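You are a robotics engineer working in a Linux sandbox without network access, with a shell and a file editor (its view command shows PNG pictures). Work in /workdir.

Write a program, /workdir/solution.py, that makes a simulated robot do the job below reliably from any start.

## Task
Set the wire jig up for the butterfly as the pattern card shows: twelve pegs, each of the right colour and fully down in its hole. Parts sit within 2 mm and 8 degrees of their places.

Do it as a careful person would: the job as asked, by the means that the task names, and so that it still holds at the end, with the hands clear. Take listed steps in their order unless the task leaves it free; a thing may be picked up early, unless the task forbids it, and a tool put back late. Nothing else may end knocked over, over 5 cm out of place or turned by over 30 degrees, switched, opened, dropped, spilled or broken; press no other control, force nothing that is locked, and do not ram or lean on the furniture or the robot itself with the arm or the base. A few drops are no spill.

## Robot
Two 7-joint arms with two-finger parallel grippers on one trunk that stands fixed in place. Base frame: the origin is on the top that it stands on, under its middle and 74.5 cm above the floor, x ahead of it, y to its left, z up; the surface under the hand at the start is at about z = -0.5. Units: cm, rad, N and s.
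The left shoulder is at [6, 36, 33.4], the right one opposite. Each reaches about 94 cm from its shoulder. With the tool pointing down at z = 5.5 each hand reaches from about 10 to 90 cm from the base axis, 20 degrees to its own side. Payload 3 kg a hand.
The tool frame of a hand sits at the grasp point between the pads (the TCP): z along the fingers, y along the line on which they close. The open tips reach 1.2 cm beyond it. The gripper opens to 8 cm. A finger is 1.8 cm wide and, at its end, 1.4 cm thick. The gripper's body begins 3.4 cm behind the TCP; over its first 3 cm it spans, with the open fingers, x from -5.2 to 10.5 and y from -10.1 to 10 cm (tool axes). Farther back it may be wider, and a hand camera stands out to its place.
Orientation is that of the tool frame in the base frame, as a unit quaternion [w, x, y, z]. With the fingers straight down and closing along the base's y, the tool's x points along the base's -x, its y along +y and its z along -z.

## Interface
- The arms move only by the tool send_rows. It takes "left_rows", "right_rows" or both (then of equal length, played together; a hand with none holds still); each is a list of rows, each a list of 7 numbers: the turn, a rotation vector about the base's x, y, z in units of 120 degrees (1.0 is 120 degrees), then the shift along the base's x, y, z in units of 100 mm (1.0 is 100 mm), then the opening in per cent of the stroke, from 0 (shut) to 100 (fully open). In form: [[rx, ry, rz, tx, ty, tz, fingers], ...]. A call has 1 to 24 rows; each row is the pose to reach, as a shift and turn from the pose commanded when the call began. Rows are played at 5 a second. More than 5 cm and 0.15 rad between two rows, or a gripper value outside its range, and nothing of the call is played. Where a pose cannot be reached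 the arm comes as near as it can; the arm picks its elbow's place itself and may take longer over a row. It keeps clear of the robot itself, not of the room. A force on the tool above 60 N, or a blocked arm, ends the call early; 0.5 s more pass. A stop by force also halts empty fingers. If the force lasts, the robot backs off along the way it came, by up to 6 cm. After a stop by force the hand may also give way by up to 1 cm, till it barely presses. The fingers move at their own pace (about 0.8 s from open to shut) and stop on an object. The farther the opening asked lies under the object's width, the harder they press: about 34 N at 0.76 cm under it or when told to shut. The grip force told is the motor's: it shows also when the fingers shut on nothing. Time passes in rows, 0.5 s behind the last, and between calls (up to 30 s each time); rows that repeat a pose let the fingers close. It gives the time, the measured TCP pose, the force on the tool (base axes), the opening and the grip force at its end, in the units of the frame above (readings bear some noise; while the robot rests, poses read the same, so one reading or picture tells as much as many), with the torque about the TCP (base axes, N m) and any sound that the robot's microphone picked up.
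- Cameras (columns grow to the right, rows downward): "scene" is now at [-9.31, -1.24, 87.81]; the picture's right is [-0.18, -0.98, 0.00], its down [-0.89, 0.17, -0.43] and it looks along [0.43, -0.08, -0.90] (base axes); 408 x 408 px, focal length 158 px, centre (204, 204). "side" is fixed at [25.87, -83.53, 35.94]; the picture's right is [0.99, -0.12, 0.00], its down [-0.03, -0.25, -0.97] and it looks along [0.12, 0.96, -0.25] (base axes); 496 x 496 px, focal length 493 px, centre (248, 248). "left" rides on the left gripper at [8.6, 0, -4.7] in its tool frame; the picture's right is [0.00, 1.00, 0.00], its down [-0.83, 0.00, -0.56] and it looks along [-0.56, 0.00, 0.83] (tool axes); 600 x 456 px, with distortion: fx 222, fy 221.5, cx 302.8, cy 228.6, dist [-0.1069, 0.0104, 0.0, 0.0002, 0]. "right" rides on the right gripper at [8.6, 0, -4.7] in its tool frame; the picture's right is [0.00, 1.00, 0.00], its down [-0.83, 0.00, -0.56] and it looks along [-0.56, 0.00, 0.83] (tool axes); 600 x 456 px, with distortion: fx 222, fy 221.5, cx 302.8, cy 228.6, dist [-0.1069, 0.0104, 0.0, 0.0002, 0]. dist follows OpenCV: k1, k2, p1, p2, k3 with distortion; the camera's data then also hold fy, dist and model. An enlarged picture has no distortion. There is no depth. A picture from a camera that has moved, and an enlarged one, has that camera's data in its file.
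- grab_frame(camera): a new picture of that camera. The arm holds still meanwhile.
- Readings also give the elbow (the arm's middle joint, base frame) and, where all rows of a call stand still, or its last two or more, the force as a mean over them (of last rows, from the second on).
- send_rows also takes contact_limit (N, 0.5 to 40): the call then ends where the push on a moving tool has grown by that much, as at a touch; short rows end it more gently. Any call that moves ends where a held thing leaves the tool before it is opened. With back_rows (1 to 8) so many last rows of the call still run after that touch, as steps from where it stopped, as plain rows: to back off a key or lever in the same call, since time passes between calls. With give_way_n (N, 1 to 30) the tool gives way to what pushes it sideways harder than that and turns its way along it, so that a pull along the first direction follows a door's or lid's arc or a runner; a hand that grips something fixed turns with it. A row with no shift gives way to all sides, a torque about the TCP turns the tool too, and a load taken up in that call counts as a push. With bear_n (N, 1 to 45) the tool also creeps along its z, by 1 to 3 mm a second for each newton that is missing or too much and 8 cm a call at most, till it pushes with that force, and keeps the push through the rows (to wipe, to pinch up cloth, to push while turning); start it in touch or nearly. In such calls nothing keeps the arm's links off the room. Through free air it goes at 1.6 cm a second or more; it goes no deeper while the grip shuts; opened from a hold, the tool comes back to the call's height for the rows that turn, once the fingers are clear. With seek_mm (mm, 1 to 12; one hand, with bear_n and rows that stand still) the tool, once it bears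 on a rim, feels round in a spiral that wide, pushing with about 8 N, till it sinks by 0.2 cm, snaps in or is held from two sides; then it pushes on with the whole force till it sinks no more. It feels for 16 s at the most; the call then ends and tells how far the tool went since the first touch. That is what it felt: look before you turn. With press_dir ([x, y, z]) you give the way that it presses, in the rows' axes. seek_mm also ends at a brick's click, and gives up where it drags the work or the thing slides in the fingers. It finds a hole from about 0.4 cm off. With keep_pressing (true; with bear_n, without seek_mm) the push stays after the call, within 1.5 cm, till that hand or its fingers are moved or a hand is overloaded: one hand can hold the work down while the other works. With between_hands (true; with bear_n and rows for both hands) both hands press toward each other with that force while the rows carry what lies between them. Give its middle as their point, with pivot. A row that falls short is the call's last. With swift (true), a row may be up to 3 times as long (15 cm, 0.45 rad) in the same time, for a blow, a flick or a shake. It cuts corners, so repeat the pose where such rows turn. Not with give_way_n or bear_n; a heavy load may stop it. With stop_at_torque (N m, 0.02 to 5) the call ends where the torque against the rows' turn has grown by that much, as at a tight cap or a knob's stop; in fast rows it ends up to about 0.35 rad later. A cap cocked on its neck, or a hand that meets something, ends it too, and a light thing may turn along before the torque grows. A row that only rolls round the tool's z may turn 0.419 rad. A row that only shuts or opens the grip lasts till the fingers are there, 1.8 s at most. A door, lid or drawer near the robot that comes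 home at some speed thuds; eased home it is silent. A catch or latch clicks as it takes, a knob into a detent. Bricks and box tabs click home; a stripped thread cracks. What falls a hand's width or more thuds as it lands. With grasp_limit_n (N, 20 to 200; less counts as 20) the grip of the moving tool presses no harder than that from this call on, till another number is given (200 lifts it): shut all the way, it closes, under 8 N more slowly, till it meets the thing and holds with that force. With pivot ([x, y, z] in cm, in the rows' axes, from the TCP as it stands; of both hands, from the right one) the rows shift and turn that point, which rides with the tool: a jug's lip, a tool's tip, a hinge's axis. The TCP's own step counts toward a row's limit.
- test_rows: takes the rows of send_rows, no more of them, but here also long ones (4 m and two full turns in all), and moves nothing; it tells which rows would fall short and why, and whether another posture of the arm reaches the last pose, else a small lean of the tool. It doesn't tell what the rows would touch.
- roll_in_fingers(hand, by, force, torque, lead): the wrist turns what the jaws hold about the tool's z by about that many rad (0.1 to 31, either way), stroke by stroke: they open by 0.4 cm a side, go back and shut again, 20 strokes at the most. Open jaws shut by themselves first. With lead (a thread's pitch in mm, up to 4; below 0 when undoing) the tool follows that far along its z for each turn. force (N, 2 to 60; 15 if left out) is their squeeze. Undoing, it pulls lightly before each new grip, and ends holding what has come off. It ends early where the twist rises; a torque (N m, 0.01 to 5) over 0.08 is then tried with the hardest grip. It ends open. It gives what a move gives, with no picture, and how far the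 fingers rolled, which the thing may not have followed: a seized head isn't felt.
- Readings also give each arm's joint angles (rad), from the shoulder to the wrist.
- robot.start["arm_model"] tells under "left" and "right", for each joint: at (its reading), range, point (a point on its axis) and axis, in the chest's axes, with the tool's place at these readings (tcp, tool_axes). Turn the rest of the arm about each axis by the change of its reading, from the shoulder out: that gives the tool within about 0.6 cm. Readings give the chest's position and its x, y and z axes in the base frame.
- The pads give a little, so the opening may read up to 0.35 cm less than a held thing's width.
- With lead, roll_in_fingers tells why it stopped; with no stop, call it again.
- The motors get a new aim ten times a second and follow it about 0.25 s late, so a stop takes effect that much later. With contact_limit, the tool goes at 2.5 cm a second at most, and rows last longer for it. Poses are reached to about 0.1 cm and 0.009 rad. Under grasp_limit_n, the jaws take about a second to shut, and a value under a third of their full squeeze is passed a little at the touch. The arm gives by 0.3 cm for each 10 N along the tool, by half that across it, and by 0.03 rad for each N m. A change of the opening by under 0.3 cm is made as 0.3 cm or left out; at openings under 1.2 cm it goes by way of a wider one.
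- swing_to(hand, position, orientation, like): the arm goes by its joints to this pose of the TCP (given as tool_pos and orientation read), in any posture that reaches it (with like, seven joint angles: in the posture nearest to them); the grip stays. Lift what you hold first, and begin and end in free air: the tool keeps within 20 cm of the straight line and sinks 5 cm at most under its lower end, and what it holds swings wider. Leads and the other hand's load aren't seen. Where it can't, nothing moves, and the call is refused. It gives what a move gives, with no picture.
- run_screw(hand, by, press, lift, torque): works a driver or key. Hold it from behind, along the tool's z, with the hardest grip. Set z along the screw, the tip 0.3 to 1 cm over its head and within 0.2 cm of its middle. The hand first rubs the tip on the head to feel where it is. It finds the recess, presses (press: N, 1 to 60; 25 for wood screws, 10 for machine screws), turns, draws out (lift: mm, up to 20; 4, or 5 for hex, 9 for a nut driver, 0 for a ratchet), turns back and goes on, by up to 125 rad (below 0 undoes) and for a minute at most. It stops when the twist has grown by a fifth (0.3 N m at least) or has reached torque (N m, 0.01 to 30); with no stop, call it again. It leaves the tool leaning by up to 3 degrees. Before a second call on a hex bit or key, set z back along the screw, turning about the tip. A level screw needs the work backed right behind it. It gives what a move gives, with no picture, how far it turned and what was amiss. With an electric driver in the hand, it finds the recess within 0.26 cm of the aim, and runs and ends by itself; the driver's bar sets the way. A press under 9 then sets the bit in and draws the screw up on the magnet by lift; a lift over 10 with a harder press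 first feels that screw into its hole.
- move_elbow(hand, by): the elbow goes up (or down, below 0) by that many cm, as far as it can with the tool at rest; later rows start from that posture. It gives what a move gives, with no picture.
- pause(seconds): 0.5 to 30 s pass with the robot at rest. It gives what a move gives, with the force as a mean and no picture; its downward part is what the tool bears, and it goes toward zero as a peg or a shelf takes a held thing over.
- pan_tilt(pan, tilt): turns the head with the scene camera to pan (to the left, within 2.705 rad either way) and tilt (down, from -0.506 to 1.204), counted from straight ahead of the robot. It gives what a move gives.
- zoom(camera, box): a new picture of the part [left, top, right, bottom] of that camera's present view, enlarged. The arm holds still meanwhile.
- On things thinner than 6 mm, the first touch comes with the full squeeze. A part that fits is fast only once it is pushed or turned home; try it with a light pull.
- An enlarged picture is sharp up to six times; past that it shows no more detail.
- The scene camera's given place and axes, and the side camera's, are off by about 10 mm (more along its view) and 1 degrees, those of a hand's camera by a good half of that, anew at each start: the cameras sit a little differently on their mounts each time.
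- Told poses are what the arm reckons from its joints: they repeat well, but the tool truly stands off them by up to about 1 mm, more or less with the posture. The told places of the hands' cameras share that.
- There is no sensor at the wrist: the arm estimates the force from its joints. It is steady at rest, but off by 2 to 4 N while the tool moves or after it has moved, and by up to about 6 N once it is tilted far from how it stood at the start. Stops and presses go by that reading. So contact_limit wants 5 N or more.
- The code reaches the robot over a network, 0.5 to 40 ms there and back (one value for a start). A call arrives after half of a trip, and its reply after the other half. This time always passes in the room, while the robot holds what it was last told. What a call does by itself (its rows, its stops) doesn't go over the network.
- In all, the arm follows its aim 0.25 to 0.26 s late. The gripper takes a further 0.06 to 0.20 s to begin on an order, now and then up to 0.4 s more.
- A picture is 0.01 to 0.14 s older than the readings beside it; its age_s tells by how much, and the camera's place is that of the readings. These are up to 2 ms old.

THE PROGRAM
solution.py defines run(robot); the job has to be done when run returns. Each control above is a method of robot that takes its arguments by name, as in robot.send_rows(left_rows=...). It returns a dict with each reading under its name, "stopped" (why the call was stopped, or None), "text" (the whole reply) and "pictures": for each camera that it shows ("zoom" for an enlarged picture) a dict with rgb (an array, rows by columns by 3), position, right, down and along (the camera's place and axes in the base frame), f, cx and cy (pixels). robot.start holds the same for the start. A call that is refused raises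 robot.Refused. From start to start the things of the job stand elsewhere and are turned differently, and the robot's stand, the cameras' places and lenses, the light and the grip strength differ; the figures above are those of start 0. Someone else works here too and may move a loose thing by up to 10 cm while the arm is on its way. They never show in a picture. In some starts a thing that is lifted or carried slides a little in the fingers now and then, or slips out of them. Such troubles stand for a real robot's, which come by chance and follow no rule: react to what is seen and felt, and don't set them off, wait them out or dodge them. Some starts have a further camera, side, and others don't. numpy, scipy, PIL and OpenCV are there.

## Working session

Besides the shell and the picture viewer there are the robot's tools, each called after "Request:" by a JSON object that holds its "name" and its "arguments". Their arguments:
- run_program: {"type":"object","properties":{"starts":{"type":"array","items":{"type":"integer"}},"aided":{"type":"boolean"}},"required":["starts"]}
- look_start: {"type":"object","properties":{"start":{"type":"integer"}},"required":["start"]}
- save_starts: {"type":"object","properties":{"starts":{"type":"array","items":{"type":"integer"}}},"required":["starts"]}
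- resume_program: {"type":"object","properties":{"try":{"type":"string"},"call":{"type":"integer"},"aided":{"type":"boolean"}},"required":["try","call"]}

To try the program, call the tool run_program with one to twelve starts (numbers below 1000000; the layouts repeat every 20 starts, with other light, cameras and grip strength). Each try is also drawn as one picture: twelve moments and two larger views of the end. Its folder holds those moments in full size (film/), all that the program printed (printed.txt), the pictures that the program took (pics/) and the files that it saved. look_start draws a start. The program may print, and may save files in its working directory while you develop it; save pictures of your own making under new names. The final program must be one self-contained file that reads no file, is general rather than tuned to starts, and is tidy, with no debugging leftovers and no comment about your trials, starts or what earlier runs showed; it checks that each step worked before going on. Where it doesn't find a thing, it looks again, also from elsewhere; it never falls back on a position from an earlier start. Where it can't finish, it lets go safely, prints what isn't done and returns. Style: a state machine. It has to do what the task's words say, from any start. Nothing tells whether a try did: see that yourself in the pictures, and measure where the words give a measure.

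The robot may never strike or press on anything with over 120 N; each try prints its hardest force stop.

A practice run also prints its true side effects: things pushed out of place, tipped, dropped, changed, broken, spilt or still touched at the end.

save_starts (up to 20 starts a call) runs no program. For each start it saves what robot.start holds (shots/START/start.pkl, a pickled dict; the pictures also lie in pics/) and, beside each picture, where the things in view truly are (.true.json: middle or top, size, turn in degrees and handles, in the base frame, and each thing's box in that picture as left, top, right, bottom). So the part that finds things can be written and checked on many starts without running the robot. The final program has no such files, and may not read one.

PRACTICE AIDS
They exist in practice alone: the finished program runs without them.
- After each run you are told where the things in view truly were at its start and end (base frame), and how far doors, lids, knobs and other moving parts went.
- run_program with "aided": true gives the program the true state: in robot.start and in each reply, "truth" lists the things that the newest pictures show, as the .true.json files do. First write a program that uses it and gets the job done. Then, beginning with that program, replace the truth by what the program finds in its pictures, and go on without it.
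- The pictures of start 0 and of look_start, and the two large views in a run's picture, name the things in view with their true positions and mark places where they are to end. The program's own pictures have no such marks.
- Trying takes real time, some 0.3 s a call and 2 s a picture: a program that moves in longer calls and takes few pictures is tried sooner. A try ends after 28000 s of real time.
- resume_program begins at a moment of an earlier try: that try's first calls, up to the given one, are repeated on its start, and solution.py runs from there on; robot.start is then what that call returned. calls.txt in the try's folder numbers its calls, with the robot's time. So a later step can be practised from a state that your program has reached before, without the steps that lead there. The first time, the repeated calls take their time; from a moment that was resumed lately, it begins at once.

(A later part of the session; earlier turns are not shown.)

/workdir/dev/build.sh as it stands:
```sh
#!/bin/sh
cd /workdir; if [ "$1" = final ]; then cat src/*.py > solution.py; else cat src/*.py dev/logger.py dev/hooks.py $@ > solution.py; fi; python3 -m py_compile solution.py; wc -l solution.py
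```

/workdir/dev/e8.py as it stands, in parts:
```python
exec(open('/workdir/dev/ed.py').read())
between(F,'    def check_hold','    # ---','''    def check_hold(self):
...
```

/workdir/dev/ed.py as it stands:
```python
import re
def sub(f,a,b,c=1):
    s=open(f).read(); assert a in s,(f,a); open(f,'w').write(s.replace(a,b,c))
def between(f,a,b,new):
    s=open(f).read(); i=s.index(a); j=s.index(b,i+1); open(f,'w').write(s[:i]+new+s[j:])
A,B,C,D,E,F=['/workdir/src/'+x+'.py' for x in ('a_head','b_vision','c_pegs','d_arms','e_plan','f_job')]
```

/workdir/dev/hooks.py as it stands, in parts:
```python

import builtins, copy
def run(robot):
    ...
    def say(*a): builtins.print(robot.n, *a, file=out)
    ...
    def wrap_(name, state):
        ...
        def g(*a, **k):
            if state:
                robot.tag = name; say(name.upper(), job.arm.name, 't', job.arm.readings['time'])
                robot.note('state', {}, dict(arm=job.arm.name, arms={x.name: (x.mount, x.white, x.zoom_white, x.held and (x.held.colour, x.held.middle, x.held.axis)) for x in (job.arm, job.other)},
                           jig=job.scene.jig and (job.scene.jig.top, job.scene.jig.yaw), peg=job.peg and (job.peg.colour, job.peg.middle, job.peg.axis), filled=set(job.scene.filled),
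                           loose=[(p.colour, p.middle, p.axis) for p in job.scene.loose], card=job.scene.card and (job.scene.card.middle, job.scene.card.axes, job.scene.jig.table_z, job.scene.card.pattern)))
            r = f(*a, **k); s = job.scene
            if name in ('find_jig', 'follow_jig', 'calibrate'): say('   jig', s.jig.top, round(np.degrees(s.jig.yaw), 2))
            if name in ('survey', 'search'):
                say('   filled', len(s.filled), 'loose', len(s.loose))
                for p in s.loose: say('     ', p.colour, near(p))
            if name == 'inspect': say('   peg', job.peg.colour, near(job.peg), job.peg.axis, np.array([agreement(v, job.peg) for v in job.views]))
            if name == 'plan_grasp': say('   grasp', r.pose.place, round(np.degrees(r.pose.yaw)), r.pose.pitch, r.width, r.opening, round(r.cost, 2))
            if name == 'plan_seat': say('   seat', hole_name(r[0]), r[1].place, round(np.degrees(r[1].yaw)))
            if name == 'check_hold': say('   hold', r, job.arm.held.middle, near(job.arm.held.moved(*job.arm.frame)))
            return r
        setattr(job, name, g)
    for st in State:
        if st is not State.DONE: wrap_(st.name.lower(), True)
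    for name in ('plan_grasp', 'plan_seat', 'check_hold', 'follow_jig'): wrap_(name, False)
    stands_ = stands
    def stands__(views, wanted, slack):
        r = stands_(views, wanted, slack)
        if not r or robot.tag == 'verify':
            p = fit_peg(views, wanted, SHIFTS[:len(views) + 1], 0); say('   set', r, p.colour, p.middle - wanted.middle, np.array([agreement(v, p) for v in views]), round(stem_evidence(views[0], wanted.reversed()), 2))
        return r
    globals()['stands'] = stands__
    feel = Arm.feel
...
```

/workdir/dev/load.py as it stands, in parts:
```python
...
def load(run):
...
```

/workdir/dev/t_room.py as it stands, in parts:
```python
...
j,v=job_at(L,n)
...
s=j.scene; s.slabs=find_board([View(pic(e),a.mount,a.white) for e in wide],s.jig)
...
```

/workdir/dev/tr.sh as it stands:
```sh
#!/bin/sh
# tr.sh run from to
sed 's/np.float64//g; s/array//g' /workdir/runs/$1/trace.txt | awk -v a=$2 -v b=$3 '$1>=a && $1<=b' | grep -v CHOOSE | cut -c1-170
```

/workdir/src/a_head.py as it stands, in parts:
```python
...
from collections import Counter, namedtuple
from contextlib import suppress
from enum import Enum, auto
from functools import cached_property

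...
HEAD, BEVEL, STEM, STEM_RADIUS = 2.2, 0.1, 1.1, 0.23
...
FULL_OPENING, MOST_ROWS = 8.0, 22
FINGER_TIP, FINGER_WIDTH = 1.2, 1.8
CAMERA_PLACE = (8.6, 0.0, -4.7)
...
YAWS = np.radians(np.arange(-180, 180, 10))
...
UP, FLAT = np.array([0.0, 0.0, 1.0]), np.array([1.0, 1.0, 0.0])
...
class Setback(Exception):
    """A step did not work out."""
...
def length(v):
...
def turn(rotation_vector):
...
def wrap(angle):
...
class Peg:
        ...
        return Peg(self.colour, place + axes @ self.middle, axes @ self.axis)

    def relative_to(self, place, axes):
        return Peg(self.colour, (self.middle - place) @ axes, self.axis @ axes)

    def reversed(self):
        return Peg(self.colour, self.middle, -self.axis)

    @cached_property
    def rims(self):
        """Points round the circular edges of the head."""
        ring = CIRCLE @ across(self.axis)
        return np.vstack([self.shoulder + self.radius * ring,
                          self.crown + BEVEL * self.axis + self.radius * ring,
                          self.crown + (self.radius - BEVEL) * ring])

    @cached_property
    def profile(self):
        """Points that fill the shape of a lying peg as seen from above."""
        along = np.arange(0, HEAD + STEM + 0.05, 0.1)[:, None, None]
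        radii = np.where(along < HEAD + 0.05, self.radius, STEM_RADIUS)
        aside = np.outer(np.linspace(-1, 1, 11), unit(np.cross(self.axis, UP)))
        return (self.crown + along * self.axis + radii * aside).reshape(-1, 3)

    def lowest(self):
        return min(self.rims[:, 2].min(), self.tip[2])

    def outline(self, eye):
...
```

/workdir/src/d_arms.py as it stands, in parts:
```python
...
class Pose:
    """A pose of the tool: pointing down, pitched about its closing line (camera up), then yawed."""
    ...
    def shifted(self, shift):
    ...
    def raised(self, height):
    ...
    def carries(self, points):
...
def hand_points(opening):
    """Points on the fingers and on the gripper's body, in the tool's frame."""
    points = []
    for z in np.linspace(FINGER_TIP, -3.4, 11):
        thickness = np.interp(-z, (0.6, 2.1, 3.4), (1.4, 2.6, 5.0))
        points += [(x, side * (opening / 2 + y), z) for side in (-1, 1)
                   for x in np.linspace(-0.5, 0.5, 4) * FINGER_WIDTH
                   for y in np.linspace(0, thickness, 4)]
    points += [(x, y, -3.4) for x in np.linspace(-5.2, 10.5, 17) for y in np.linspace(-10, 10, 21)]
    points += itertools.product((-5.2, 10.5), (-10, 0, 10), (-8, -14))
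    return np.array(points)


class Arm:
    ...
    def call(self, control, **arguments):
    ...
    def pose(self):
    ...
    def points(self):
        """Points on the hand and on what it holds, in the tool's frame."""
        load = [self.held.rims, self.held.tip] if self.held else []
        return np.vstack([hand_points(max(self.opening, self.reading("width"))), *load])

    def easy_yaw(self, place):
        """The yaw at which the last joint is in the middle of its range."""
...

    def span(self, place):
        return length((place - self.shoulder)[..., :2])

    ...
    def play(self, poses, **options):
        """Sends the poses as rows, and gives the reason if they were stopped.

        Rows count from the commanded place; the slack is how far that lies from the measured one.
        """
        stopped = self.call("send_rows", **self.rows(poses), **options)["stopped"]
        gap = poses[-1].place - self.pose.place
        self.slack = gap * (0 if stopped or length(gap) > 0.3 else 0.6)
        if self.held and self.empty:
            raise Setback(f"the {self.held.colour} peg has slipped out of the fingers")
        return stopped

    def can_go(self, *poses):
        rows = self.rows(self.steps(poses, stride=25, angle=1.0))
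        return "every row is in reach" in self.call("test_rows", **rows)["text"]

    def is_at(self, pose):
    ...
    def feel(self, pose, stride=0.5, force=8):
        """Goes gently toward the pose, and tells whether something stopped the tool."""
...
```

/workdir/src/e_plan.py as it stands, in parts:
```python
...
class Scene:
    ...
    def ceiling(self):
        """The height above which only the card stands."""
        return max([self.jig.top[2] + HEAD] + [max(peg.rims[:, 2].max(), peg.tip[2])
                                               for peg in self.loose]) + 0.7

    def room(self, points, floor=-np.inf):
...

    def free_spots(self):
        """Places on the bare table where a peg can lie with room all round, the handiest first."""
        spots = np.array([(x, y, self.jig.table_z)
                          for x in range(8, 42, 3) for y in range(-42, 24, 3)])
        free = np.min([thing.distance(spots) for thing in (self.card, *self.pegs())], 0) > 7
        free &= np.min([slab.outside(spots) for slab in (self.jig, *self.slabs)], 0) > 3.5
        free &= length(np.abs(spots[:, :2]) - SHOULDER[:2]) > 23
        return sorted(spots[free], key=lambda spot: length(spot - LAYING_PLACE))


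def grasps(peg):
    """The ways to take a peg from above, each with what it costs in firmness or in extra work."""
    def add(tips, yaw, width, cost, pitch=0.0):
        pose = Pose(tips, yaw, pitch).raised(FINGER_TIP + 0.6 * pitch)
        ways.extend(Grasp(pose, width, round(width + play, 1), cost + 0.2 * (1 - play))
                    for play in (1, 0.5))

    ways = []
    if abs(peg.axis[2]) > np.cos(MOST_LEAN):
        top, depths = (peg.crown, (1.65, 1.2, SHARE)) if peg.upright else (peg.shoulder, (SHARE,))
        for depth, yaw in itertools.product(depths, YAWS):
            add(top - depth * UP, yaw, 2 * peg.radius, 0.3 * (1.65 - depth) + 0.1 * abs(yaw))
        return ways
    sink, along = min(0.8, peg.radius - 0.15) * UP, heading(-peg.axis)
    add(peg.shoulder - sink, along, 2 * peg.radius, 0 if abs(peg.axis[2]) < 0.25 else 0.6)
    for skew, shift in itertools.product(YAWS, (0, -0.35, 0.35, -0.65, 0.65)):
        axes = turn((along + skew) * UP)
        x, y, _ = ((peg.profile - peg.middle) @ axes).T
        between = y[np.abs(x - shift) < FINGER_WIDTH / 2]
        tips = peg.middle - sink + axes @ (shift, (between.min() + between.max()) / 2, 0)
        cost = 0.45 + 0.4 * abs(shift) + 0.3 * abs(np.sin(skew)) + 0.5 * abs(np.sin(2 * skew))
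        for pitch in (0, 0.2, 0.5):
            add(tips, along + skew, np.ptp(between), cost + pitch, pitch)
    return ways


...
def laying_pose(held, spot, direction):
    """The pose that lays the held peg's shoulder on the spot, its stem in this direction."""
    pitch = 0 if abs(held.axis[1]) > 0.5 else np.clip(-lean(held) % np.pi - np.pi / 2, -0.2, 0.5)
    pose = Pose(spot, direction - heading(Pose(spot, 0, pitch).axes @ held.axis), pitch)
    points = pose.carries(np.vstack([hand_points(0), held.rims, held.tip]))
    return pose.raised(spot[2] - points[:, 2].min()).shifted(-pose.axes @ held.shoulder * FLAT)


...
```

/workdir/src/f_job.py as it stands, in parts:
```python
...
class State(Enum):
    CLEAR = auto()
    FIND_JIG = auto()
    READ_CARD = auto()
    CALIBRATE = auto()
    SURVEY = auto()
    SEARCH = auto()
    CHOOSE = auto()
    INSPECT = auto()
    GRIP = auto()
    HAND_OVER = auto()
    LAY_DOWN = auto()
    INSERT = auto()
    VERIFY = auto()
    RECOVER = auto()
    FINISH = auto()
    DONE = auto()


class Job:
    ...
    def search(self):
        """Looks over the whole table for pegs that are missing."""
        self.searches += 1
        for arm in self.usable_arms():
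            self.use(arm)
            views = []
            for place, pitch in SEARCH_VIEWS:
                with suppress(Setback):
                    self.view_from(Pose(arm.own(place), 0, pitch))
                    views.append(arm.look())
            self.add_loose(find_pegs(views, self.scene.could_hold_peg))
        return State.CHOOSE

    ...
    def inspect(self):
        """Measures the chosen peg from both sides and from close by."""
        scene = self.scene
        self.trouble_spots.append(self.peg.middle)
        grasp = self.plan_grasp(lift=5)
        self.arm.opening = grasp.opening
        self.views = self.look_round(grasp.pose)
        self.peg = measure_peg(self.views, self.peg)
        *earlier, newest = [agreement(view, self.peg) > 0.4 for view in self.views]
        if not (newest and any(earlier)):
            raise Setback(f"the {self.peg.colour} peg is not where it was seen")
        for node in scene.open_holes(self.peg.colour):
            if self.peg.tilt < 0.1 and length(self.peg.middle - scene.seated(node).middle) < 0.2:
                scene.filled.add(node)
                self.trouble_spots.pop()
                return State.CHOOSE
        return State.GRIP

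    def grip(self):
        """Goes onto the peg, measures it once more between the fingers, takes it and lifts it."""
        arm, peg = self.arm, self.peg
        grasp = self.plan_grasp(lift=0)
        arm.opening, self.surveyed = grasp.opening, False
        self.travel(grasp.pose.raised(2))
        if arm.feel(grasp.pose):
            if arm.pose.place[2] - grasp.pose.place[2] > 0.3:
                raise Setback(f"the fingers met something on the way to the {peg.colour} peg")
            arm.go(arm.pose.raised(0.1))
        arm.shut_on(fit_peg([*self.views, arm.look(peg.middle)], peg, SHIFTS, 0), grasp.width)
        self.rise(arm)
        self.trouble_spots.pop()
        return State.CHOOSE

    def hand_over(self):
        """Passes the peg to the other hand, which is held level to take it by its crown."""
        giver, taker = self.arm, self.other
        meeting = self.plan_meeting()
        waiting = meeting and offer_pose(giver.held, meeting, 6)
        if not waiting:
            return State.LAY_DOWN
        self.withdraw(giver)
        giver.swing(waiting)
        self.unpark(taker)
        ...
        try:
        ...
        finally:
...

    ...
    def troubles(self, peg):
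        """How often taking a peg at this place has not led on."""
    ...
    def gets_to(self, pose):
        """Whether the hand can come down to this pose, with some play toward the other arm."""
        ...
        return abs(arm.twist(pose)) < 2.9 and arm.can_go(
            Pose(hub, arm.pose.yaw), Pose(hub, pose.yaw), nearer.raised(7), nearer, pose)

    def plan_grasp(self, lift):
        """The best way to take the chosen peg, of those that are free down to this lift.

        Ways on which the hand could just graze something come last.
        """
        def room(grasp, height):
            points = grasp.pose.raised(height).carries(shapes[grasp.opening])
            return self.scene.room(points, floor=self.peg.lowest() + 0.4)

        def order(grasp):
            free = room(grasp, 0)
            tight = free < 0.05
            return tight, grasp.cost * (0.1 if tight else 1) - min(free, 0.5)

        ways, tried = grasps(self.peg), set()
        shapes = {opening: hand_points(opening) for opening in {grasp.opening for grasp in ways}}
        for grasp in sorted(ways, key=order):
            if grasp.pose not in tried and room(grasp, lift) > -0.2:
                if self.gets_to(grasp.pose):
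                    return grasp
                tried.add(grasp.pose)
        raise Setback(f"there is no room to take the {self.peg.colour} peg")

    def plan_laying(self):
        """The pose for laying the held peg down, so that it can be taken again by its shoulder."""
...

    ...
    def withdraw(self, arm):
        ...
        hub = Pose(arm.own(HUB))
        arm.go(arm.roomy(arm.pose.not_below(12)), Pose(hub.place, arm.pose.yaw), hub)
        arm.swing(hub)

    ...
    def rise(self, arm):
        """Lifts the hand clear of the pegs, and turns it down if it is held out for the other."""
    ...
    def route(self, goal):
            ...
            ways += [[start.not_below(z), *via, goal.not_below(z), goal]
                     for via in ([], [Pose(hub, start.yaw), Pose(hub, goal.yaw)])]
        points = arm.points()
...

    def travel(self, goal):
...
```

```bash
cd /workdir && cat > /tmp/q.py <<'E'
import pickle,sys
run,a,b=sys.argv[1],int(sys.argv[2]),int(sys.argv[3])
with open(f'runs/{run}/log.pkl','rb') as f:
    while True:
        n,tag,name,kw,rep=pickle.load(f)
        if n>b: break
        if n>=a and name!='state':
            h='left' if 'left_rows' in kw else 'right'
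            print(n,tag,name,{k:v for k,v in kw.items() if 'rows' not in k},rep.get(h+'_tool_pos'),rep.get(h+'_ft_force'),rep.get(h+'_wrist_torque'),rep.get(h+'_width'),rep['text'][:300].split('time:')[0].replace('\n',' | '))
        if n>=a and rep.get('truth') and name=='zoom': print([(t['name'][:6],t['centre'],t['tilt']) for t in rep['truth']])
E
python3 /tmp/q.py 019_start69 586 595; dev/tr.sh 019_start69 955 983 | tail -8; for r in runs/019*; do grep -h "feel" $r/trace.txt | awk '{print}' | grep -c True; done; dev/tr.sh 019_start66 715 740; dev/tr.sh 019_start83 684 691; dev/tr.sh 019_start99 180 187;  dev/tr.sh 019_start99 570 577
```

```text
586 insert pause {'seconds': 0.5} [41.98, -32.97, 57.93] [0.8, 1.2, 1.2] [0.02, 0.19, 0.09] 2.39 
587 insert grab_frame {'camera': 'left'} None None None None taken
588 insert zoom {'camera': 'left', 'box': [229, 260, 407, 395]} None None None None 2.98 times; it has an f, cx and cy of its own
[('wire j', [33.9, -6.5, 1.2], 0), ('blue j', [27.6, 5.9, 1.6], 90), ('blue j', [31.4, -18.9, 2.0], 180), ('red ji', [30.7, 5.5, 1.3], 90), ('red ji', [29.8, -10.4, 2.7], 0), ('green ', [33.6, -14.5, 2.7], 0), ('green ', [31.8, -6.5, 6.6], 0), ('green ', [34.2, 1.5, 2.7], 0), ('green ', [35.9, -6.6, 2.7], 0), ('yellow', [28.2, 1.7, 2.7], 0), ('yellow', [39.8, -8.8, 2.7], 0), ('yellow', [40.0, -4.8, 2.7], 0), ('yellow', [37.5, -22.2, 2.5], 0), ('wire j', [31.9, -6.0, -0.1], 0), ('peg bl', [32.7, -24.5, 1.1], 0), ('peg bl', [33.1, 12.5, 1.1], 0)]
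589 insert send_rows {'contact_limit': 8} [31.96, -6.5, 5.46] [-0.1, -0.2, 1.0] [0.17, -0.02, 0.05] 1.49 
590 insert send_rows {'contact_limit': 8} [32.02, -6.51, 4.72] [-0.3, 2.2, 0.8] [-0.03, 0.11, -0.07] 1.49 
591 insert send_rows {'contact_limit': 18} [32.04, -6.51, 4.68] [0.0, 0.8, 0.3] [0.0, -0.02, -0.06] 1.49 
592 insert send_rows {'contact_limit': 30} [32.02, -6.5, 3.75] [-2.9, 10.0, 26.1] [0.05, 0.01, -0.01] 1.52 
593 insert send_rows {} [32.02, -6.51, 3.75] [0.2, 0.4, 0.8] [-0.02, -0.08, -0.14] 2.42 
594 verify send_rows {} [31.88, -6.48, 7.69] [1.2, 0.7, -0.7] [0.12, 0.11, -0.09] 2.42 
595 recover send_rows {} [30.05, -7.97, 18.01] [-0.3, 1.0, -0.4] [0.07, -0.07, 0.0] 2.42 
957    feel False [-0.09  0.02 -0.06] [ 1.1 -0.6  1.4]
961 LAY_DOWN right t 809.5
982 !! LAY_DOWN: there is no free place to lay the peg down
982 RECOVER right t 809.5
18
17
15
18
14
21
715    peg yellow [ 30.86 -12.77   1.23] err [-0.04  0.03  0.03] tilt 90/90 [-0.7   0.71  0.  ] [0.67 0.97 0.88]
715 GRIP left t 539.2
716    grasp [ 31.25 -13.17   1.98] -85 0 2.3333860730531617 3.3 1.14
719    feel False [ 0.01  0.01 -0.05] [-0.8  0.3 -1.3]
723 LAY_DOWN left t 546.7
739 !! LAY_DOWN: the yellow peg has slipped out of the fingers
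739 RECOVER left t 551.6
684 INSERT right t 565.6
685    seat I4 [21.42  1.32  4.59] 0
690 !! INSERT: the jig is not where it was seen
690 RECOVER right t 573.5
182    feel False [0.01 0.05 0.03] [ 1.  -0.5  0.6]
186 !! GRIP: the green peg has slipped out of the fingers
186 RECOVER right t 126.1
572    feel False [ 0.01 -0.02  0.03] [-0.1 -1.5 -0.2]
576 !! GRIP: the red peg has slipped out of the fingers
576 RECOVER left t 411.4
```

```bash
cd /workdir && python3 - <<'E'
exec(open('dev/ed.py').read())
sub(A,'from contextlib import suppress\n','from contextlib import suppress\nfrom copy import copy\n')
sub(A,'FINGER_TIP, FINGER_WIDTH = 1.2, 1.8','FINGER_TIP, FINGER_WIDTH, FINGER_THICKNESS = 1.2, 1.8, 1.4')
sub(D,'(1.4, 2.6, 5.0)','(FINGER_THICKNESS, 2.6, 5.0)')
sub(A,'''    def lowest(self):
        return min(self.rims[:, 2].min(), self.tip[2])
''','''    @cached_property
    def points(self):
        """Points that span the whole peg."""
        return np.vstack([self.rims, self.tip])

    def lowest(self):
        return self.points[:, 2].min()
''')
sub(D,'load = [self.held.rims, self.held.tip] if','load = [self.held.points] if')
sub(E,'''        return max([self.jig.top[2] + HEAD] + [max(peg.rims[:, 2].max(), peg.tip[2])
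                                               for peg in self.loose]) + 0.7
''','''        return max([self.jig.top[2] + HEAD] + [peg.points[:, 2].max() for peg in self.loose]) + 0.7
''')
sub(E,'hand_points(0), held.rims, held.tip]','hand_points(0), held.points]')
sub(E,'''        for pitch in (0, 0.2, 0.5):
            add(tips, along + skew, np.ptp(between), cost + pitch, pitch)
    return ways
''','''        for pitch, lift in ((0, 0), (0.5, 0), (0, 0.25)):
            add(tips + lift * UP, along + skew, np.ptp(between), cost + pitch + 2 * lift, pitch)
    return ways


def pushes(peg):
    """The ways to push a peg along with the shut fingers: the first pose and the direction."""
    for yaw, quarter, aside in itertools.product(YAWS, range(4), (0, -0.6, 0.6)):
        ahead, left, _ = turn(yaw * UP).T
        behind = ((peg.middle - peg.points) @ ahead).max() + 0.3
        behind += FINGER_THICKNESS if quarter % 2 else FINGER_WIDTH / 2
        tips = peg.middle * FLAT - behind * ahead + aside * left + (peg.lowest() + 0.3) * UP
        yield Pose(tips, yaw + quarter * np.pi / 2).raised(FINGER_TIP), ahead
''')
sub(E,'''    def free_spots(self):''','''    def free_pushes(self, peg):
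        """The first and last poses of the pushes that are free, those to the roomiest place first.

        Other pegs that lie in the way are pushed along too.
        """
        firm = copy(self)
        firm.loose = [other for other in self.loose if other.upright]
        hand, floor, merits = hand_points(0), peg.lowest() + 0.4, {}
        for start, ahead in pushes(peg):
            if self.room(start.carries(hand), floor) < 0.25:
                continue
            for distance in range(2, 11):
                end, points = start.shifted(distance * ahead), peg.points + distance * ahead
                room = firm.room(points, floor)
                if room < -0.2 or firm.room(end.carries(hand), floor) < 0.25:
                    break
                off_centre = abs(np.cross(ahead, start.place - peg.middle)[2])
                merits[start, end] = (min(room, 2.5) + min(self.card.distance(points).min(), 10) / 3
                                      - 0.1 * distance - 0.5 * off_centre)
        return sorted(merits, key=merits.get, reverse=True)

    def free_spots(self):''')
sub(D,'''    def span(self, place):''','''    def carried_to(self, place, pose):
        """The tool pointing down at this place, with the pose's yaw as far as the wrist allows."""
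        twist = self.twist(pose) + self.easy_yaw(pose.place) - self.easy_yaw(place)
        return Pose(place, self.easy_yaw(place) + np.clip(twist, -2.7, 2.7))

    def span(self, place):''')
sub(D,'''        self.slack = gap * (0 if stopped or length(gap) > 0.3 else 0.6)
''','''        pressing = "contact_limit" in options
        self.slack = gap * (0 if stopped else 0.6 if length(gap) < 0.3 else pressing)
''')
sub(D,'''        return "every row is in reach" in self.call("test_rows", **rows)["text"]
''','''        with suppress(Setback):
            return "every row is in reach" in self.call("test_rows", **rows)["text"]
        return False
''')
sub(F,'Pose(hub, arm.pose.yaw), Pose(hub, pose.yaw), nearer.raised(7), nearer, pose)','*(arm.carried_to(hub, end) for end in (arm.pose, pose)), nearer.raised(7), nearer, pose)')
sub(F,'Pose(hub.place, arm.pose.yaw), hub)','arm.carried_to(hub.place, arm.pose), hub)')
sub(F,'[Pose(hub, start.yaw), Pose(hub, goal.yaw)]','[arm.carried_to(hub, start), arm.carried_to(hub, goal)]')
between(F,'    def plan_grasp(','    def plan_laying(','''    def plan_grasp(self, lift):
        """The best way to take the chosen peg of those that are free down to this lift, or None."""
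        def room(grasp, height):
            points = grasp.pose.raised(height).carries(shapes[grasp.opening])
            return self.scene.room(points, floor=self.peg.lowest() + 0.4)

        ways, tried = grasps(self.peg), set()
        shapes = {opening: hand_points(opening) for opening in {grasp.opening for grasp in ways}}
        for grasp in sorted(ways, key=lambda grasp: grasp.cost - min(room(grasp, 0), 0.5)):
            if grasp.pose not in tried and room(grasp, lift) > 0.05:
                if self.gets_to(grasp.pose):
                    return grasp
                tried.add(grasp.pose)
        return None

    def plan_push(self):
        """The first and the last pose of a push that gives the chosen peg more room."""
        ways = [] if self.peg.upright else self.scene.free_pushes(self.peg)
        for start, end in ways[:60]:
            if self.gets_to(start) and self.gets_to(end):
                return start, end
        raise Setback(f"there is no room to take or push the {self.peg.colour} peg")

''')
sub(F,'''        self.arm.opening = grasp.opening
        self.views =''','''        if not grasp:
            raise Setback(f"the hand does not get near the {self.peg.colour} peg")
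        self.arm.opening = grasp.opening
        self.views =''')
sub(F,'''        grasp = self.plan_grasp(lift=0)
''','''        grasp = self.plan_grasp(lift=0)
        if not grasp or self.troubles(peg) == 3 and not peg.upright:
            return State.PUSH_FREE
''')
sub(F,'''    GRIP = auto()
''','''    GRIP = auto()
    PUSH_FREE = auto()
''')
sub(F,'''    def hand_over(self):''','''    def push_free(self):
        """Pushes a peg that lies too tight for the open fingers out to where there is room."""
        arm = self.arm
        start, end = self.plan_push()
        arm.opening, self.surveyed = 0, False
        self.travel(start.raised(2))
        if arm.feel(start):
            raise Setback(f"the fingers met something beside the {self.peg.colour} peg")
        arm.feel(end, force=6)
        self.rise(arm)
        return State.SURVEY

    def hand_over(self):''')
sub('dev/hooks.py',"if name == 'plan_grasp': say(","if name == 'plan_push': say('   push', r[0].place, r[1].place, round(np.degrees(r[0].yaw)))\n            if name == 'plan_grasp' and r: say(")
sub('dev/hooks.py',"('plan_grasp', 'plan_seat'","('plan_grasp', 'plan_push', 'plan_seat'")
E
cat >> dev/t_room.py <<'E'
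t=time.time(); W=s.free_pushes(j.peg); print(len(W),time.time()-t)
for a,b in W[:3]: print(a.place,b.place,round(np.degrees(wrap(a.yaw))))
E
sed -i 's/res\[:6\]/res[:1]/' dev/t_room.py
awk 'length>100{print FILENAME": "FNR": "length}' src/*.py; dev/build.sh dev/drop.py; for x in "017_start94 680" "017_start97 633" "017_start69 296" "017_start69 335" "019_start99 396" "019_start66 348" "019_start66 387"; do python3 dev/t_room.py runs/$x; done
```

```text
1653 solution.py
[40.36  7.3   0.17] [-0.69 -0.73  0.  ] card 4.398724632813307 [np.float64(4.25), np.float64(0.65), np.float64(19.78), np.float64(10.74)]
[[ 0.12 -3.44  0.    4.    1.93  0.79  0.12  2.32  0.31  8.86  2.52]]
0 0.37550806999206543
[ 42.   -15.28  -0.29] [0.23 0.97 0.  ] card 0.9440540675657604 [np.float64(5.55), np.float64(4.75), np.float64(9.74), np.float64(26.86)]
[[ -0.99 176.96   0.5    4.4    1.68  -0.59  -0.02  -0.45   1.35   2.76  15.93]]
0 0.38771963119506836
[28.08  5.38  1.57] [0.04 1.   0.  ] card 17.79549231439929 [np.float64(1.14), np.float64(-6.12), np.float64(25.64), np.float64(2.96)]
[[-0.12 87.95  0.    3.5   0.59 10.7  -0.03 -0.12  0.44 14.52  2.37]]
44 0.3525502681732178
[24.89  5.42  1.82] [26.86  5.77  1.82] 100
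[24.89  5.42  1.82] [26.86  5.77  1.82] -80
[24.89  5.42  1.82] [27.84  5.95  1.82] 100
[31.27  6.96  1.34] [-0.29 -0.96  0.  ] card 14.898397032866296 [np.float64(2.82), np.float64(-9.26), np.float64(27.21), np.float64(1.39)]
[[-0.11 63.21  0.    2.7   1.53  7.38 -0.11  0.25  0.46 12.76 -0.03]]
64 0.4007101058959961
[34.22  6.96  1.84] [25.22  6.96  1.84] -90
[34.22  6.96  1.84] [25.22  6.96  1.84] 90
[34.22  6.96  1.84] [24.22  6.96  1.84] -90
[36.45 23.7   1.32] [-0.11  0.99  0.  ] card 6.108749322005157 [np.float64(2.77), np.float64(-4.39), np.float64(25.75), np.float64(2.85)]
[[-0.01 36.57  0.    3.1   1.88  0.95  0.95  0.11  0.35 11.69 -0.01]]
58 0.41294169425964355
[34.53 23.7   2.22] [37.53 23.7   2.22] 0
[34.62 23.38  2.22] [36.59 23.73  2.22] 10
[38.29 24.03  2.22] [35.34 23.5   2.22] 10
[27.91 11.92  1.49] [0.97 0.24 0.  ] card 14.376808519752515 [np.float64(1.98), np.float64(-9.55), np.float64(26.78), np.float64(1.82)]
[[-0.25 83.87  0.    3.1   1.41  7.58 -0.25 -0.05  0.16 14.4   1.02]]
46 0.3780176639556885
[24.97 11.92  2.19] [26.97 11.92  2.19] 90
[24.97 11.92  2.19] [26.97 11.92  2.19] -90
[24.97 11.92  2.19] [27.97 11.92  2.19] 90
[31.46 11.89  1.24] [-0.62 -0.79  0.  ] card 11.203758970155626 [np.float64(1.74), np.float64(-5.97), np.float64(26.53), np.float64(2.07)]
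[[-0.05 82.    0.    2.4   1.89  4.35 -0.05  0.96  0.39 15.84  0.05]]
35 0.4038383960723877
[34.25 11.89  2.14] [32.25 11.89  2.14] -90
[34.25 11.89  2.14] [32.25 11.89  2.14] 90
[34.25 11.89  2.14] [31.25 11.89  2.14] -90
```

```bash
cd /workdir && python3 - <<'E'
exec(open('dev/ed.py').read())
between(E,'    def free_pushes(','    def free_spots(','''    def free_pushes(self, peg):
        """The first and last poses of the pushes that gain the peg some room, the best first.

        Other pegs that lie in the way are pushed along, and so stay close to it.
        """
        def freedom(points, scenes):
            return (sum(min(scene.room(points, floor), 2.5) for scene in scenes)
                    + 0.8 * min(self.card.distance(points).min(), 10))

        firm = copy(self)
        firm.loose = [other for other in self.loose if other.upright]
        hand, floor, gains = hand_points(0), peg.lowest() + 0.4, {}
        present = freedom(peg.points, [firm, self])
        for start, ahead in pushes(peg):
            scenes = [firm, self] if self.room(start.carries(hand), floor) > 0.25 else []
            off_centre = abs(np.cross(ahead, start.place - peg.middle)[2])
            for distance in range(1, 11):
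                end, points = start.shifted(distance * ahead), peg.points + distance * ahead
                scenes = [scene for scene in scenes if scene.room(points, floor) > -0.2]
                if not scenes or firm.room(end.carries(hand), floor) < 0.25:
                    break
                gains[start, end] = (freedom(points, scenes) - present
                                     - 0.1 * distance - 0.5 * off_centre)
        return sorted((way for way in gains if gains[way] > 0.3), key=gains.get, reverse=True)

''')
E
awk 'length>100{print FILENAME": "FNR": "length}' src/*.py; dev/build.sh dev/drop.py; for x in "017_start69 296" "017_start69 335" "019_start99 396" "019_start66 348" "019_start66 387"; do python3 dev/t_room.py runs/$x; done
```

```text
1657 solution.py
[28.08  5.38  1.57] [0.04 1.   0.  ] card 17.79549231439929 [np.float64(1.14), np.float64(-6.12), np.float64(25.64), np.float64(2.96)]
[[-0.12 87.95  0.    3.5   0.59 10.7  -0.03 -0.12  0.44 14.52  2.37]]
0 0.4875319004058838
[31.27  6.96  1.34] [-0.29 -0.96  0.  ] card 14.898397032866296 [np.float64(2.82), np.float64(-9.26), np.float64(27.21), np.float64(1.39)]
[[-0.11 63.21  0.    2.7   1.53  7.38 -0.11  0.25  0.46 12.76 -0.03]]
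20 0.4841911792755127
[34.22  6.96  1.84] [25.22  6.96  1.84] -90
[34.22  6.96  1.84] [25.22  6.96  1.84] 90
[34.22  6.96  1.84] [24.22  6.96  1.84] -90
[36.45 23.7   1.32] [-0.11  0.99  0.  ] card 6.108749322005157 [np.float64(2.77), np.float64(-4.39), np.float64(25.75), np.float64(2.85)]
[[-0.01 36.57  0.    3.1   1.88  0.95  0.95  0.11  0.35 11.69 -0.01]]
58 0.6427462100982666
[38.29 24.03  2.22] [33.37 23.16  2.22] 10
[38.29 24.03  2.22] [34.35 23.33  2.22] 10
[38.29 24.03  2.22] [35.34 23.5   2.22] 10
[27.91 11.92  1.49] [0.97 0.24 0.  ] card 14.376808519752515 [np.float64(1.98), np.float64(-9.55), np.float64(26.78), np.float64(1.82)]
[[-0.25 83.87  0.    3.1   1.41  7.58 -0.25 -0.05  0.16 14.4   1.02]]
0 0.4639272689819336
[31.46 11.89  1.24] [-0.62 -0.79  0.  ] card 11.203758970155626 [np.float64(1.74), np.float64(-5.97), np.float64(26.53), np.float64(2.07)]
[[-0.05 82.    0.    2.4   1.89  4.35 -0.05  0.96  0.39 15.84  0.05]]
0 0.4700140953063965
```

```bash
cd /workdir && sed -i 's/for distance in range(1, 11):/for distance in range(1, 17):/' src/e_plan.py; dev/build.sh dev/drop.py; for x in "017_start69 296" "017_start69 335" "019_start99 396" "019_start66 348" "019_start66 387"; do python3 dev/t_room.py runs/$x | tail -n +3; done
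```

```text
1657 solution.py
0 0.5163660049438477
56 0.5634853839874268
[34.22  6.96  1.84] [25.22  6.96  1.84] -90
[34.22  6.96  1.84] [25.22  6.96  1.84] 90
[34.22  6.96  1.84] [24.22  6.96  1.84] -90
58 0.6380383968353271
[38.29 24.03  2.22] [33.37 23.16  2.22] 10
[38.29 24.03  2.22] [34.35 23.33  2.22] 10
[38.29 24.03  2.22] [35.34 23.5   2.22] 10
0 0.5141263008117676
2 0.5005881786346436
[34.25 11.89  2.14] [18.25 11.89  2.14] -90
[34.25 11.89  2.14] [18.25 11.89  2.14] 90
```

Request:
{"name": "run_program", "arguments": {"starts": [69,99,66], "aided": true}}

```text
start 69: the program crashed; ended at 225 s after 296 calls; force stops 0; side effects: none; picture: runs/020_start69/film.png
truly, at the start (base frame, cm): wire jig middle [33.9, -6.5, 1.2], turned -92.0 degrees; blue jig peg middle [28.1, 5.9, 1.5], turned -1.0 degrees; blue jig peg middle [32.7, -22.1, 2.5], turned -91.0 degrees; red jig peg middle [33.1, 10.1, 2.5], turned -91.0 degrees; red jig peg middle [32.7, -26.9, 2.5], turned -91.0 degrees; green jig peg middle [37.9, 10.0, 2.5], turned -91.0 degrees; green jig peg middle [37.5, -27.0, 2.5], turned -91.0 degrees; green jig peg middle [28.4, 14.9, 2.5], turned -91.0 degrees; green jig peg middle [27.9, -22.1, 2.5], turned -91.0 degrees; yellow jig peg middle [38.0, 14.8, 2.5], turned -91.0 degrees; yellow jig peg middle [27.9, -26.9, 2.5], turned -91.0 degrees; yellow jig peg middle [33.2, 14.9, 2.5], turned -91.0 degrees; yellow jig peg middle [37.5, -22.2, 2.5], turned -91.0 degrees; pattern card middle [57.6, 4.3, 12.8], turned -87.0 degrees; peg block middle [32.7, -24.5, 1.1], turned -91.0 degrees; peg block middle [33.1, 12.5, 1.1], turned -91.0 degrees
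truly, at the end (base frame, cm): wire jig middle [33.9, -6.5, 1.2], turned -92.0 degrees; blue jig peg middle [28.1, 5.9, 1.6], turned -1.0 degrees; blue jig peg middle [32.7, -22.1, 2.5], turned -91.0 degrees; red jig peg middle [31.9, 5.1, 2.1], turned 69.0 degrees; red jig peg middle [32.7, -26.9, 2.5], turned -91.0 degrees; green jig peg middle [35.9, -6.6, 2.7], turned -91.0 degrees; green jig peg middle [37.5, -27.0, 2.5], turned -91.0 degrees; green jig peg middle [34.2, 1.5, 2.7], turned -91.0 degrees; green jig peg middle [27.9, -22.1, 2.5], turned -91.0 degrees; yellow jig peg middle [28.2, 1.7, 2.7], turned -31.0 degrees; yellow jig peg middle [27.9, -26.9, 2.5], turned -91.0 degrees; yellow jig peg middle [40.0, -4.7, 2.7], turned -91.0 degrees; yellow jig peg middle [37.5, -22.2, 2.5], turned -91.0 degrees; peg block middle [33.1, 12.5, 1.1], turned -91.0 degrees; wire jig board middle [31.9, -6.0, -0.1], turned -91.0 degrees; pattern card middle [57.6, 4.3, 12.8], turned -87.0 degrees
154 DROPPED red [31.73  4.73  7.92]
154 INSERT: the held thing left the tool
Traceback (most recent call last):
  File "solution.py", line 1642, in run
    job.run()
    ~~~~~~~^^
  File "solution.py", line 1082, in run
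    state = getattr(self, state.name.lower())()
  File "solution.py", line 1615, in g
    r = f(*a, **k); s = job.scene
  File "solution.py", line 1241, in push_free
    start, end = self.plan_push()
                 ~~~~~~~~~~~~~~^^
  File "solution.py", line 1615, in g
    r = f(*a, **k); s = job.scene
  File "solution.py", line 1395, in plan_push
    ways = [] if self.peg.upright else self.scene.free_pushes(self.peg)
                                       ~~~~~~~~~~~~~~~~~~~~~~^^^^^^^^^^
  File "solution.py", line 948, in free_pushes
    firm = copy(self)
TypeError: 'module' object is not callable. Did you mean: 'copy.copy(...)'?

start 99: the program crashed; ended at 317 s after 453 calls; force stops 0; side effects: none; picture: runs/020_start99/film.png
truly, at the start (base frame, cm): wire jig middle [27.5, 11.4, 1.7], turned 83.0 degrees; blue jig peg middle [24.7, 26.9, 2.9], turned -83.0 degrees; blue jig peg middle [33.2, -4.5, 2.9], turned -83.0 degrees; red jig peg middle [29.4, 27.5, 2.9], turned -83.0 degrees; red jig peg middle [33.7, -9.2, 2.9], turned -83.0 degrees; green jig peg middle [34.2, 28.1, 2.9], turned -83.0 degrees; green jig peg middle [38.5, -8.7, 2.9], turned -83.0 degrees; green jig peg middle [24.1, 31.7, 2.9], turned -83.0 degrees; green jig peg middle [28.4, -5.0, 2.9], turned -83.0 degrees; yellow jig peg middle [37.1, 30.2, 2.4], turned -35.0 degrees; yellow jig peg middle [29.0, -9.8, 2.9], turned -83.0 degrees; yellow jig peg middle [28.9, 32.3, 2.9], turned -83.0 degrees; yellow jig peg middle [37.9, -3.9, 2.9], turned -83.0 degrees; pattern card middle [56.2, 9.9, 13.2], turned -78.0 degrees; peg block middle [29.1, 29.9, 1.6], turned -83.0 degrees
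truly, at the end (base frame, cm): wire jig middle [27.5, 11.4, 1.7], turned 83.0 degrees; blue jig peg middle [24.2, 17.8, 3.1], turned -93.0 degrees; blue jig peg middle [33.2, -4.5, 2.9], turned -83.0 degrees; red jig peg middle [31.9, 14.9, 3.1], turned -83.0 degrees; red jig peg middle [33.7, -9.2, 2.9], turned -83.0 degrees; green jig peg middle [11.6, 8.9, 0.8], turned -90.0 degrees; green jig peg middle [38.5, -8.7, 2.9], turned -83.0 degrees; green jig peg middle [28.4, 19.3, 3.1], turned -113.0 degrees; green jig peg middle [28.4, -5.0, 2.9], turned -83.0 degrees; yellow jig peg middle [36.4, 24.2, 1.4], turned 7.0 degrees; yellow jig peg middle [29.0, -9.8, 2.9], turned -83.0 degrees; yellow jig peg middle [34.4, 18.6, 3.1], turned -84.0 degrees; yellow jig peg middle [37.9, -3.9, 2.9], turned -83.0 degrees; peg block middle [29.1, 29.9, 1.6], turned -83.0 degrees; wire jig board middle [30.3, 11.4, 0.4], turned -83.0 degrees; pattern card middle [56.2, 9.9, 13.2], turned -78.0 degrees
120 DROPPED yellow [36.18 26.4   8.77]
120 INSERT: the held thing left the tool
332 DROPPED green [29.97 12.97  8.36]
332 INSERT: the held thing left the tool
Traceback (most recent call last):
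  File "solution.py", line 1642, in run
    job.run()
    ~~~~~~~^^
  File "solution.py", line 1082, in run
    state = getattr(self, state.name.lower())()
  File "solution.py", line 1615, in g
    r = f(*a, **k); s = job.scene
  File "solution.py", line 1241, in push_free
    start, end = self.plan_push()
                 ~~~~~~~~~~~~~~^^
  File "solution.py", line 1615, in g
    r = f(*a, **k); s = job.scene
  File "solution.py", line 1395, in plan_push
    ways = [] if self.peg.upright else self.scene.free_pushes(self.peg)
                                       ~~~~~~~~~~~~~~~~~~~~~~^^^^^^^^^^
  File "solution.py", line 948, in free_pushes
    firm = copy(self)
TypeError: 'module' object is not callable. Did you mean: 'copy.copy(...)'?

start 66: the program crashed; ended at 746 s after 940 calls; force stops 0; side effects: none; picture: runs/020_start66/film.png
truly, at the start (base frame, cm): wire jig middle [26.2, -0.7, 1.5], turned -87.0 degrees; blue jig peg middle [17.6, 13.7, 2.3], turned 60.0 degrees; blue jig peg middle [28.2, -16.7, 2.8], turned -87.0 degrees; red jig peg middle [26.3, 15.4, 2.8], turned -87.0 degrees; red jig peg middle [28.5, -21.5, 2.8], turned -87.0 degrees; green jig peg middle [31.0, 15.7, 2.8], turned -87.0 degrees; green jig peg middle [33.3, -21.2, 2.8], turned -87.0 degrees; green jig peg middle [21.2, 19.9, 2.8], turned -87.0 degrees; green jig peg middle [23.4, -17.0, 2.8], turned -87.0 degrees; yellow jig peg middle [30.8, 20.5, 2.8], turned -87.0 degrees; yellow jig peg middle [23.7, -21.8, 2.8], turned -87.0 degrees; yellow jig peg middle [26.0, 20.2, 2.8], turned -87.0 degrees; yellow jig peg middle [33.0, -16.4, 2.8], turned -87.0 degrees; pattern card middle [52.2, -5.6, 13.1], turned -95.0 degrees; peg block middle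 [28.3, -19.1, 1.4], turned -87.0 degrees
truly, at the end (base frame, cm): wire jig middle [26.2, -0.7, 1.5], turned -87.0 degrees; blue jig peg middle [29.8, 5.5, 3.0], turned 60.0 degrees; blue jig peg middle [30.6, -6.5, 3.0], turned -87.0 degrees; red jig peg middle [22.0, 3.0, 3.0], turned -86.0 degrees; red jig peg middle [22.5, -5.0, 3.0], turned -86.0 degrees; green jig peg middle [28.2, -0.6, 3.0], turned -86.0 degrees; green jig peg middle [26.7, -8.7, 3.0], turned -77.0 degrees; green jig peg middle [25.7, 7.3, 3.0], turned -86.0 degrees; green jig peg middle [41.1, 0.1, 0.6], turned 11.0 degrees; yellow jig peg middle [32.1, 1.6, 3.0], turned -96.0 degrees; yellow jig peg middle [32.4, -2.4, 3.0], turned -86.0 degrees; yellow jig peg middle [20.7, -9.1, 3.0], turned -79.0 degrees; yellow jig peg middle [33.0, -16.4, 2.8], turned -87.0 degrees; pattern card middle [52.2, -5.6, 13.1], turned -95.0 degrees; wire jig board middle [26.2, -0.7, 0.2], turned -87.0 degrees; peg block middle [28.3, -19.1, 1.4], turned -87.0 degrees
188 DROPPED yellow [30.9   5.36  8.31]
188 INSERT: the held thing left the tool
256 INSERT: the yellow peg has slipped out of the fingers
325 INSERT: the yellow peg has slipped out of the fingers
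481 DROPPED yellow [31.62  9.15  8.23]
481 INSERT: the held thing left the tool
657 DROPPED green [ 26.02 -10.42   8.14]
657 INSERT: the held thing left the tool
706 HAND_OVER: the green peg has slipped out of the fingers
828 DROPPED red [ 27.1  -17.81   8.25]
828 INSERT: the held thing left the tool
Traceback (most recent call last):
  File "solution.py", line 1642, in run
    job.run()
    ~~~~~~~^^
  File "solution.py", line 1082, in run
    state = getattr(self, state.name.lower())()
  File "solution.py", line 1615, in g
    r = f(*a, **k); s = job.scene
  File "solution.py", line 1241, in push_free
    start, end = self.plan_push()
                 ~~~~~~~~~~~~~~^^
  File "solution.py", line 1615, in g
    r = f(*a, **k); s = job.scene
  File "solution.py", line 1395, in plan_push
    ways = [] if self.peg.upright else self.scene.free_pushes(self.peg)
                                       ~~~~~~~~~~~~~~~~~~~~~~^^^^^^^^^^
  File "solution.py", line 948, in free_pushes
    firm = copy(self)
TypeError: 'module' object is not callable. Did you mean: 'copy.copy(...)'?
```

```bash
cd /workdir && sed -i 's/^import builtins, copy/import builtins/' dev/hooks.py; grep -n "copy" dev/logger.py dev/hooks.py; cat > dev/slips.py <<'E'
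import pickle,sys,numpy as np,glob
for run in sys.argv[1:]:
    hist=[]; lifts=0; out=[]; gf=[]
    try: f=open(run+'/log.pkl','rb')
    except OSError: continue
    while True:
        try: n,tag,name,kw,rep=pickle.load(f)
        except Exception: break
        if name not in('send_rows','swing_to'): continue
        h='left' if 'left_rows' in kw or kw.get('hand')=='left' else 'right'
        rows=kw.get(h+'_rows',[])
        hist.append(f"   {n} {tag} {name} {len(rows)} t{rep['time']} {rep[h+'_tool_pos']} F{rep[h+'_ft_force']} w{rep[h+'_width']} g{rep[h+'_grip_force']} {(rep['stopped'] or '')[:18]}")
        if tag=='grip' and len(rows)==1 and rows[0][6]==0: lifts+=1; gf.append(rep[h+'_grip_force'])
        if rep['stopped'] and 'left the tool' in rep['stopped']: out+=[f'  lift {lifts}']+hist[-3:]
    if out: print(run,lifts,np.median(gf)); print('\n'.join(out))
    else: print(run.split('/')[-1],lifts,np.median(gf) if gf else None,end='; ')
E
python3 dev/slips.py runs/01[1-9]_* runs/020*
```

```text
runs/011_start14 15 53.1
  lift 13
   499 hand_over send_rows 4 t404.2 [30.01, 5.15, 19.32] F[-0.5, 0.5, -1.3] w1.82 g52.8 
   501 hand_over send_rows 1 t405.4 [31.01, 2.95, 18.0] F[-1.9, 0.1, -4.7] w1.82 g53.4 
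   502 hand_over send_rows 1 t406.3 [30.04, 5.16, 19.31] F[0.0, 0.2, 0.9] w2.72 g0.0 stopped in row 1 (
011_start16 12 61.849999999999994; 011_start3 12 66.85; 011_start5 11 43.8; 011_start8 49 32.0; 011_start9 6 42.95; 012_start1 12 35.9; 012_start12 12 53.1; 012_start14 13 53.0; 012_start19 12 34.0; 012_start3 12 67.0; 012_start5 14 43.9; 012_start8 19 32.1; 012_start9 12 42.75; 013_start40 12 42.9; 013_start42 12 20.85; 013_start44 12 52.0; 013_start46 12 49.9; 013_start47 12 65.1; 013_start49 12 55.05; 013_start50 12 59.75; 013_start51 12 46.95; 013_start53 13 31.1; 013_start55 12 67.05; 013_start57 15 26.1; 013_start58 12 25.1; 015_start60 15 61.1; runs/015_start65 18 36.2
  lift 15
   784 insert send_rows 13 t577.9 [31.11, 3.01, 18.01] F[0.3, -1.5, 0.1] w1.1 g35.9 
   786 insert send_rows 16 t581.6 [19.44, -0.65, 9.04] F[1.5, 0.5, -0.1] w1.1 g35.7 
   790 insert send_rows 5 t584.2 [19.5, -0.62, 7.17] F[0.7, 0.2, -0.3] w0.0 g28.0 stopped in row 4 (
015_start69 16 34.1; 015_start70 15 41.1; 015_start72 16 40.25; runs/015_start73 16 28.05
  lift 4
   272 grip send_rows 1 t205.1 [30.86, 15.94, 3.4] F[-0.4, 0.5, 0.1] w1.1 g28.3 
   273 grip send_rows 3 t206.4 [30.87, 15.93, 8.0] F[-0.7, 0.6, -0.1] w1.1 g28.3 
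   276 insert send_rows 5 t208.3 [31.94, 6.48, 8.05] F[-0.9, 0.7, 0.4] w0.0 g22.0 stopped in row 5 (
016_start69 0 None; 017_start69 13 33.9; 017_start81 15 63.2; 017_start83 16 37.0; 017_start87 15 62.0; 017_start88 18 33.05; 017_start94 14 67.15; 017_start97 14 33.9; runs/017_start99 17 36.9
  lift 14
   731 hand_over send_rows 7 t580.0 [31.04, -3.0, 18.05] F[0.2, 1.7, 0.3] w2.7 g0.0 
   734 hand_over send_rows 8 t583.2 [29.18, -7.0, 18.5] F[0.6, -1.3, -0.2] w1.48 g37.5 
   737 hand_over send_rows 5 t585.5 [29.97, -5.33, 18.5] F[0.9, -2.5, -0.9] w0.0 g28.4 stopped in row 5 (
019_start62 17 59.2; runs/019_start66 15 40.0
  lift 14
   723 grip send_rows 3 t546.7 [31.22, -13.17, 6.67] F[-1.2, 2.1, -0.7] w2.11 g39.9 
   738 lay_down send_rows 12 t550.1 [9.06, -11.97, 6.73] F[-1.5, 0.5, -0.5] w2.11 g40.6 
   739 lay_down send_rows 20 t551.6 [9.13, -11.96, 4.99] F[0.4, -0.2, -0.3] w0.0 g30.7 stopped in row 6 (
runs/019_start69 18 33.95
  lift 2
   147 grip send_rows 1 t109.7 [33.03, 10.15, 3.73] F[-0.8, -1.8, 2.9] w1.89 g33.8 
   148 grip send_rows 3 t110.8 [33.04, 10.13, 7.94] F[-0.4, -1.8, 2.1] w1.89 g34.0 
   151 insert send_rows 7 t112.2 [30.9, 1.86, 7.96] F[0.4, -0.1, 1.3] w0.0 g26.4 stopped in row 5 (
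019_start83 20 37.0; 019_start94 17 67.0; runs/019_start99 18 36.95
  lift 2
   182 grip send_rows 6 t123.1 [24.09, 31.79, 4.13] F[1.0, -0.5, 0.6] w2.58 g0.1 
   185 grip send_rows 1 t125.1 [24.09, 31.8, 4.14] F[0.3, -0.3, 0.2] w1.48 g37.0 
   186 grip send_rows 3 t126.1 [24.09, 31.82, 8.33] F[-0.8, 0.2, -1.4] w0.0 g28.7 stopped in row 3 (
  lift 10
   572 grip send_rows 5 t408.2 [33.73, -9.31, 4.15] F[-0.1, -1.5, -0.2] w3.0 g0.0 
   575 grip send_rows 1 t410.2 [33.72, -9.3, 4.14] F[-0.1, -1.7, -0.1] w1.9 g37.3 
   576 grip send_rows 3 t411.4 [33.74, -9.25, 8.33] F[1.2, -0.7, -3.4] w0.0 g27.9 stopped in row 3 (
runs/020_start66 18 39.9
  lift 4
   252 hand_over swing_to 0 t198.0 [42.02, -33.01, 58.02] F[-0.6, -0.3, -1.0] w1.99 g0.2 
   254 insert send_rows 13 t201.2 [31.03, -2.97, 18.03] F[-1.4, 0.0, -1.3] w1.09 g40.0 
   256 insert send_rows 16 t203.8 [24.05, -7.25, 11.72] F[1.2, 1.4, -1.3] w0.0 g27.0 stopped in row 12 
  lift 5
   321 hand_over swing_to 0 t271.5 [41.95, 33.01, 58.02] F[0.5, 0.0, -2.6] w1.95 g0.1 
   323 insert send_rows 13 t274.7 [31.02, 3.03, 18.02] F[-2.3, -0.7, 0.1] w1.05 g40.1 
   325 insert send_rows 16 t278.1 [31.97, 1.69, 9.43] F[-1.3, 0.4, 0.4] w0.0 g30.8 stopped in row 15 
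  lift 13
   704 grip send_rows 1 t569.8 [23.26, -10.55, 3.85] F[-0.3, -0.4, -0.4] w1.48 g39.5 
   705 grip send_rows 2 t570.7 [23.27, -10.55, 6.72] F[-0.2, 0.8, -3.4] w1.48 g39.9 
   706 hand_over send_rows 22 t573.4 [30.03, -7.98, 17.99] F[-1.4, 0.0, 0.4] w0.0 g31.0 stopped in row 12 
020_start69 5 34.2; 020_start99 7 36.8; 
```

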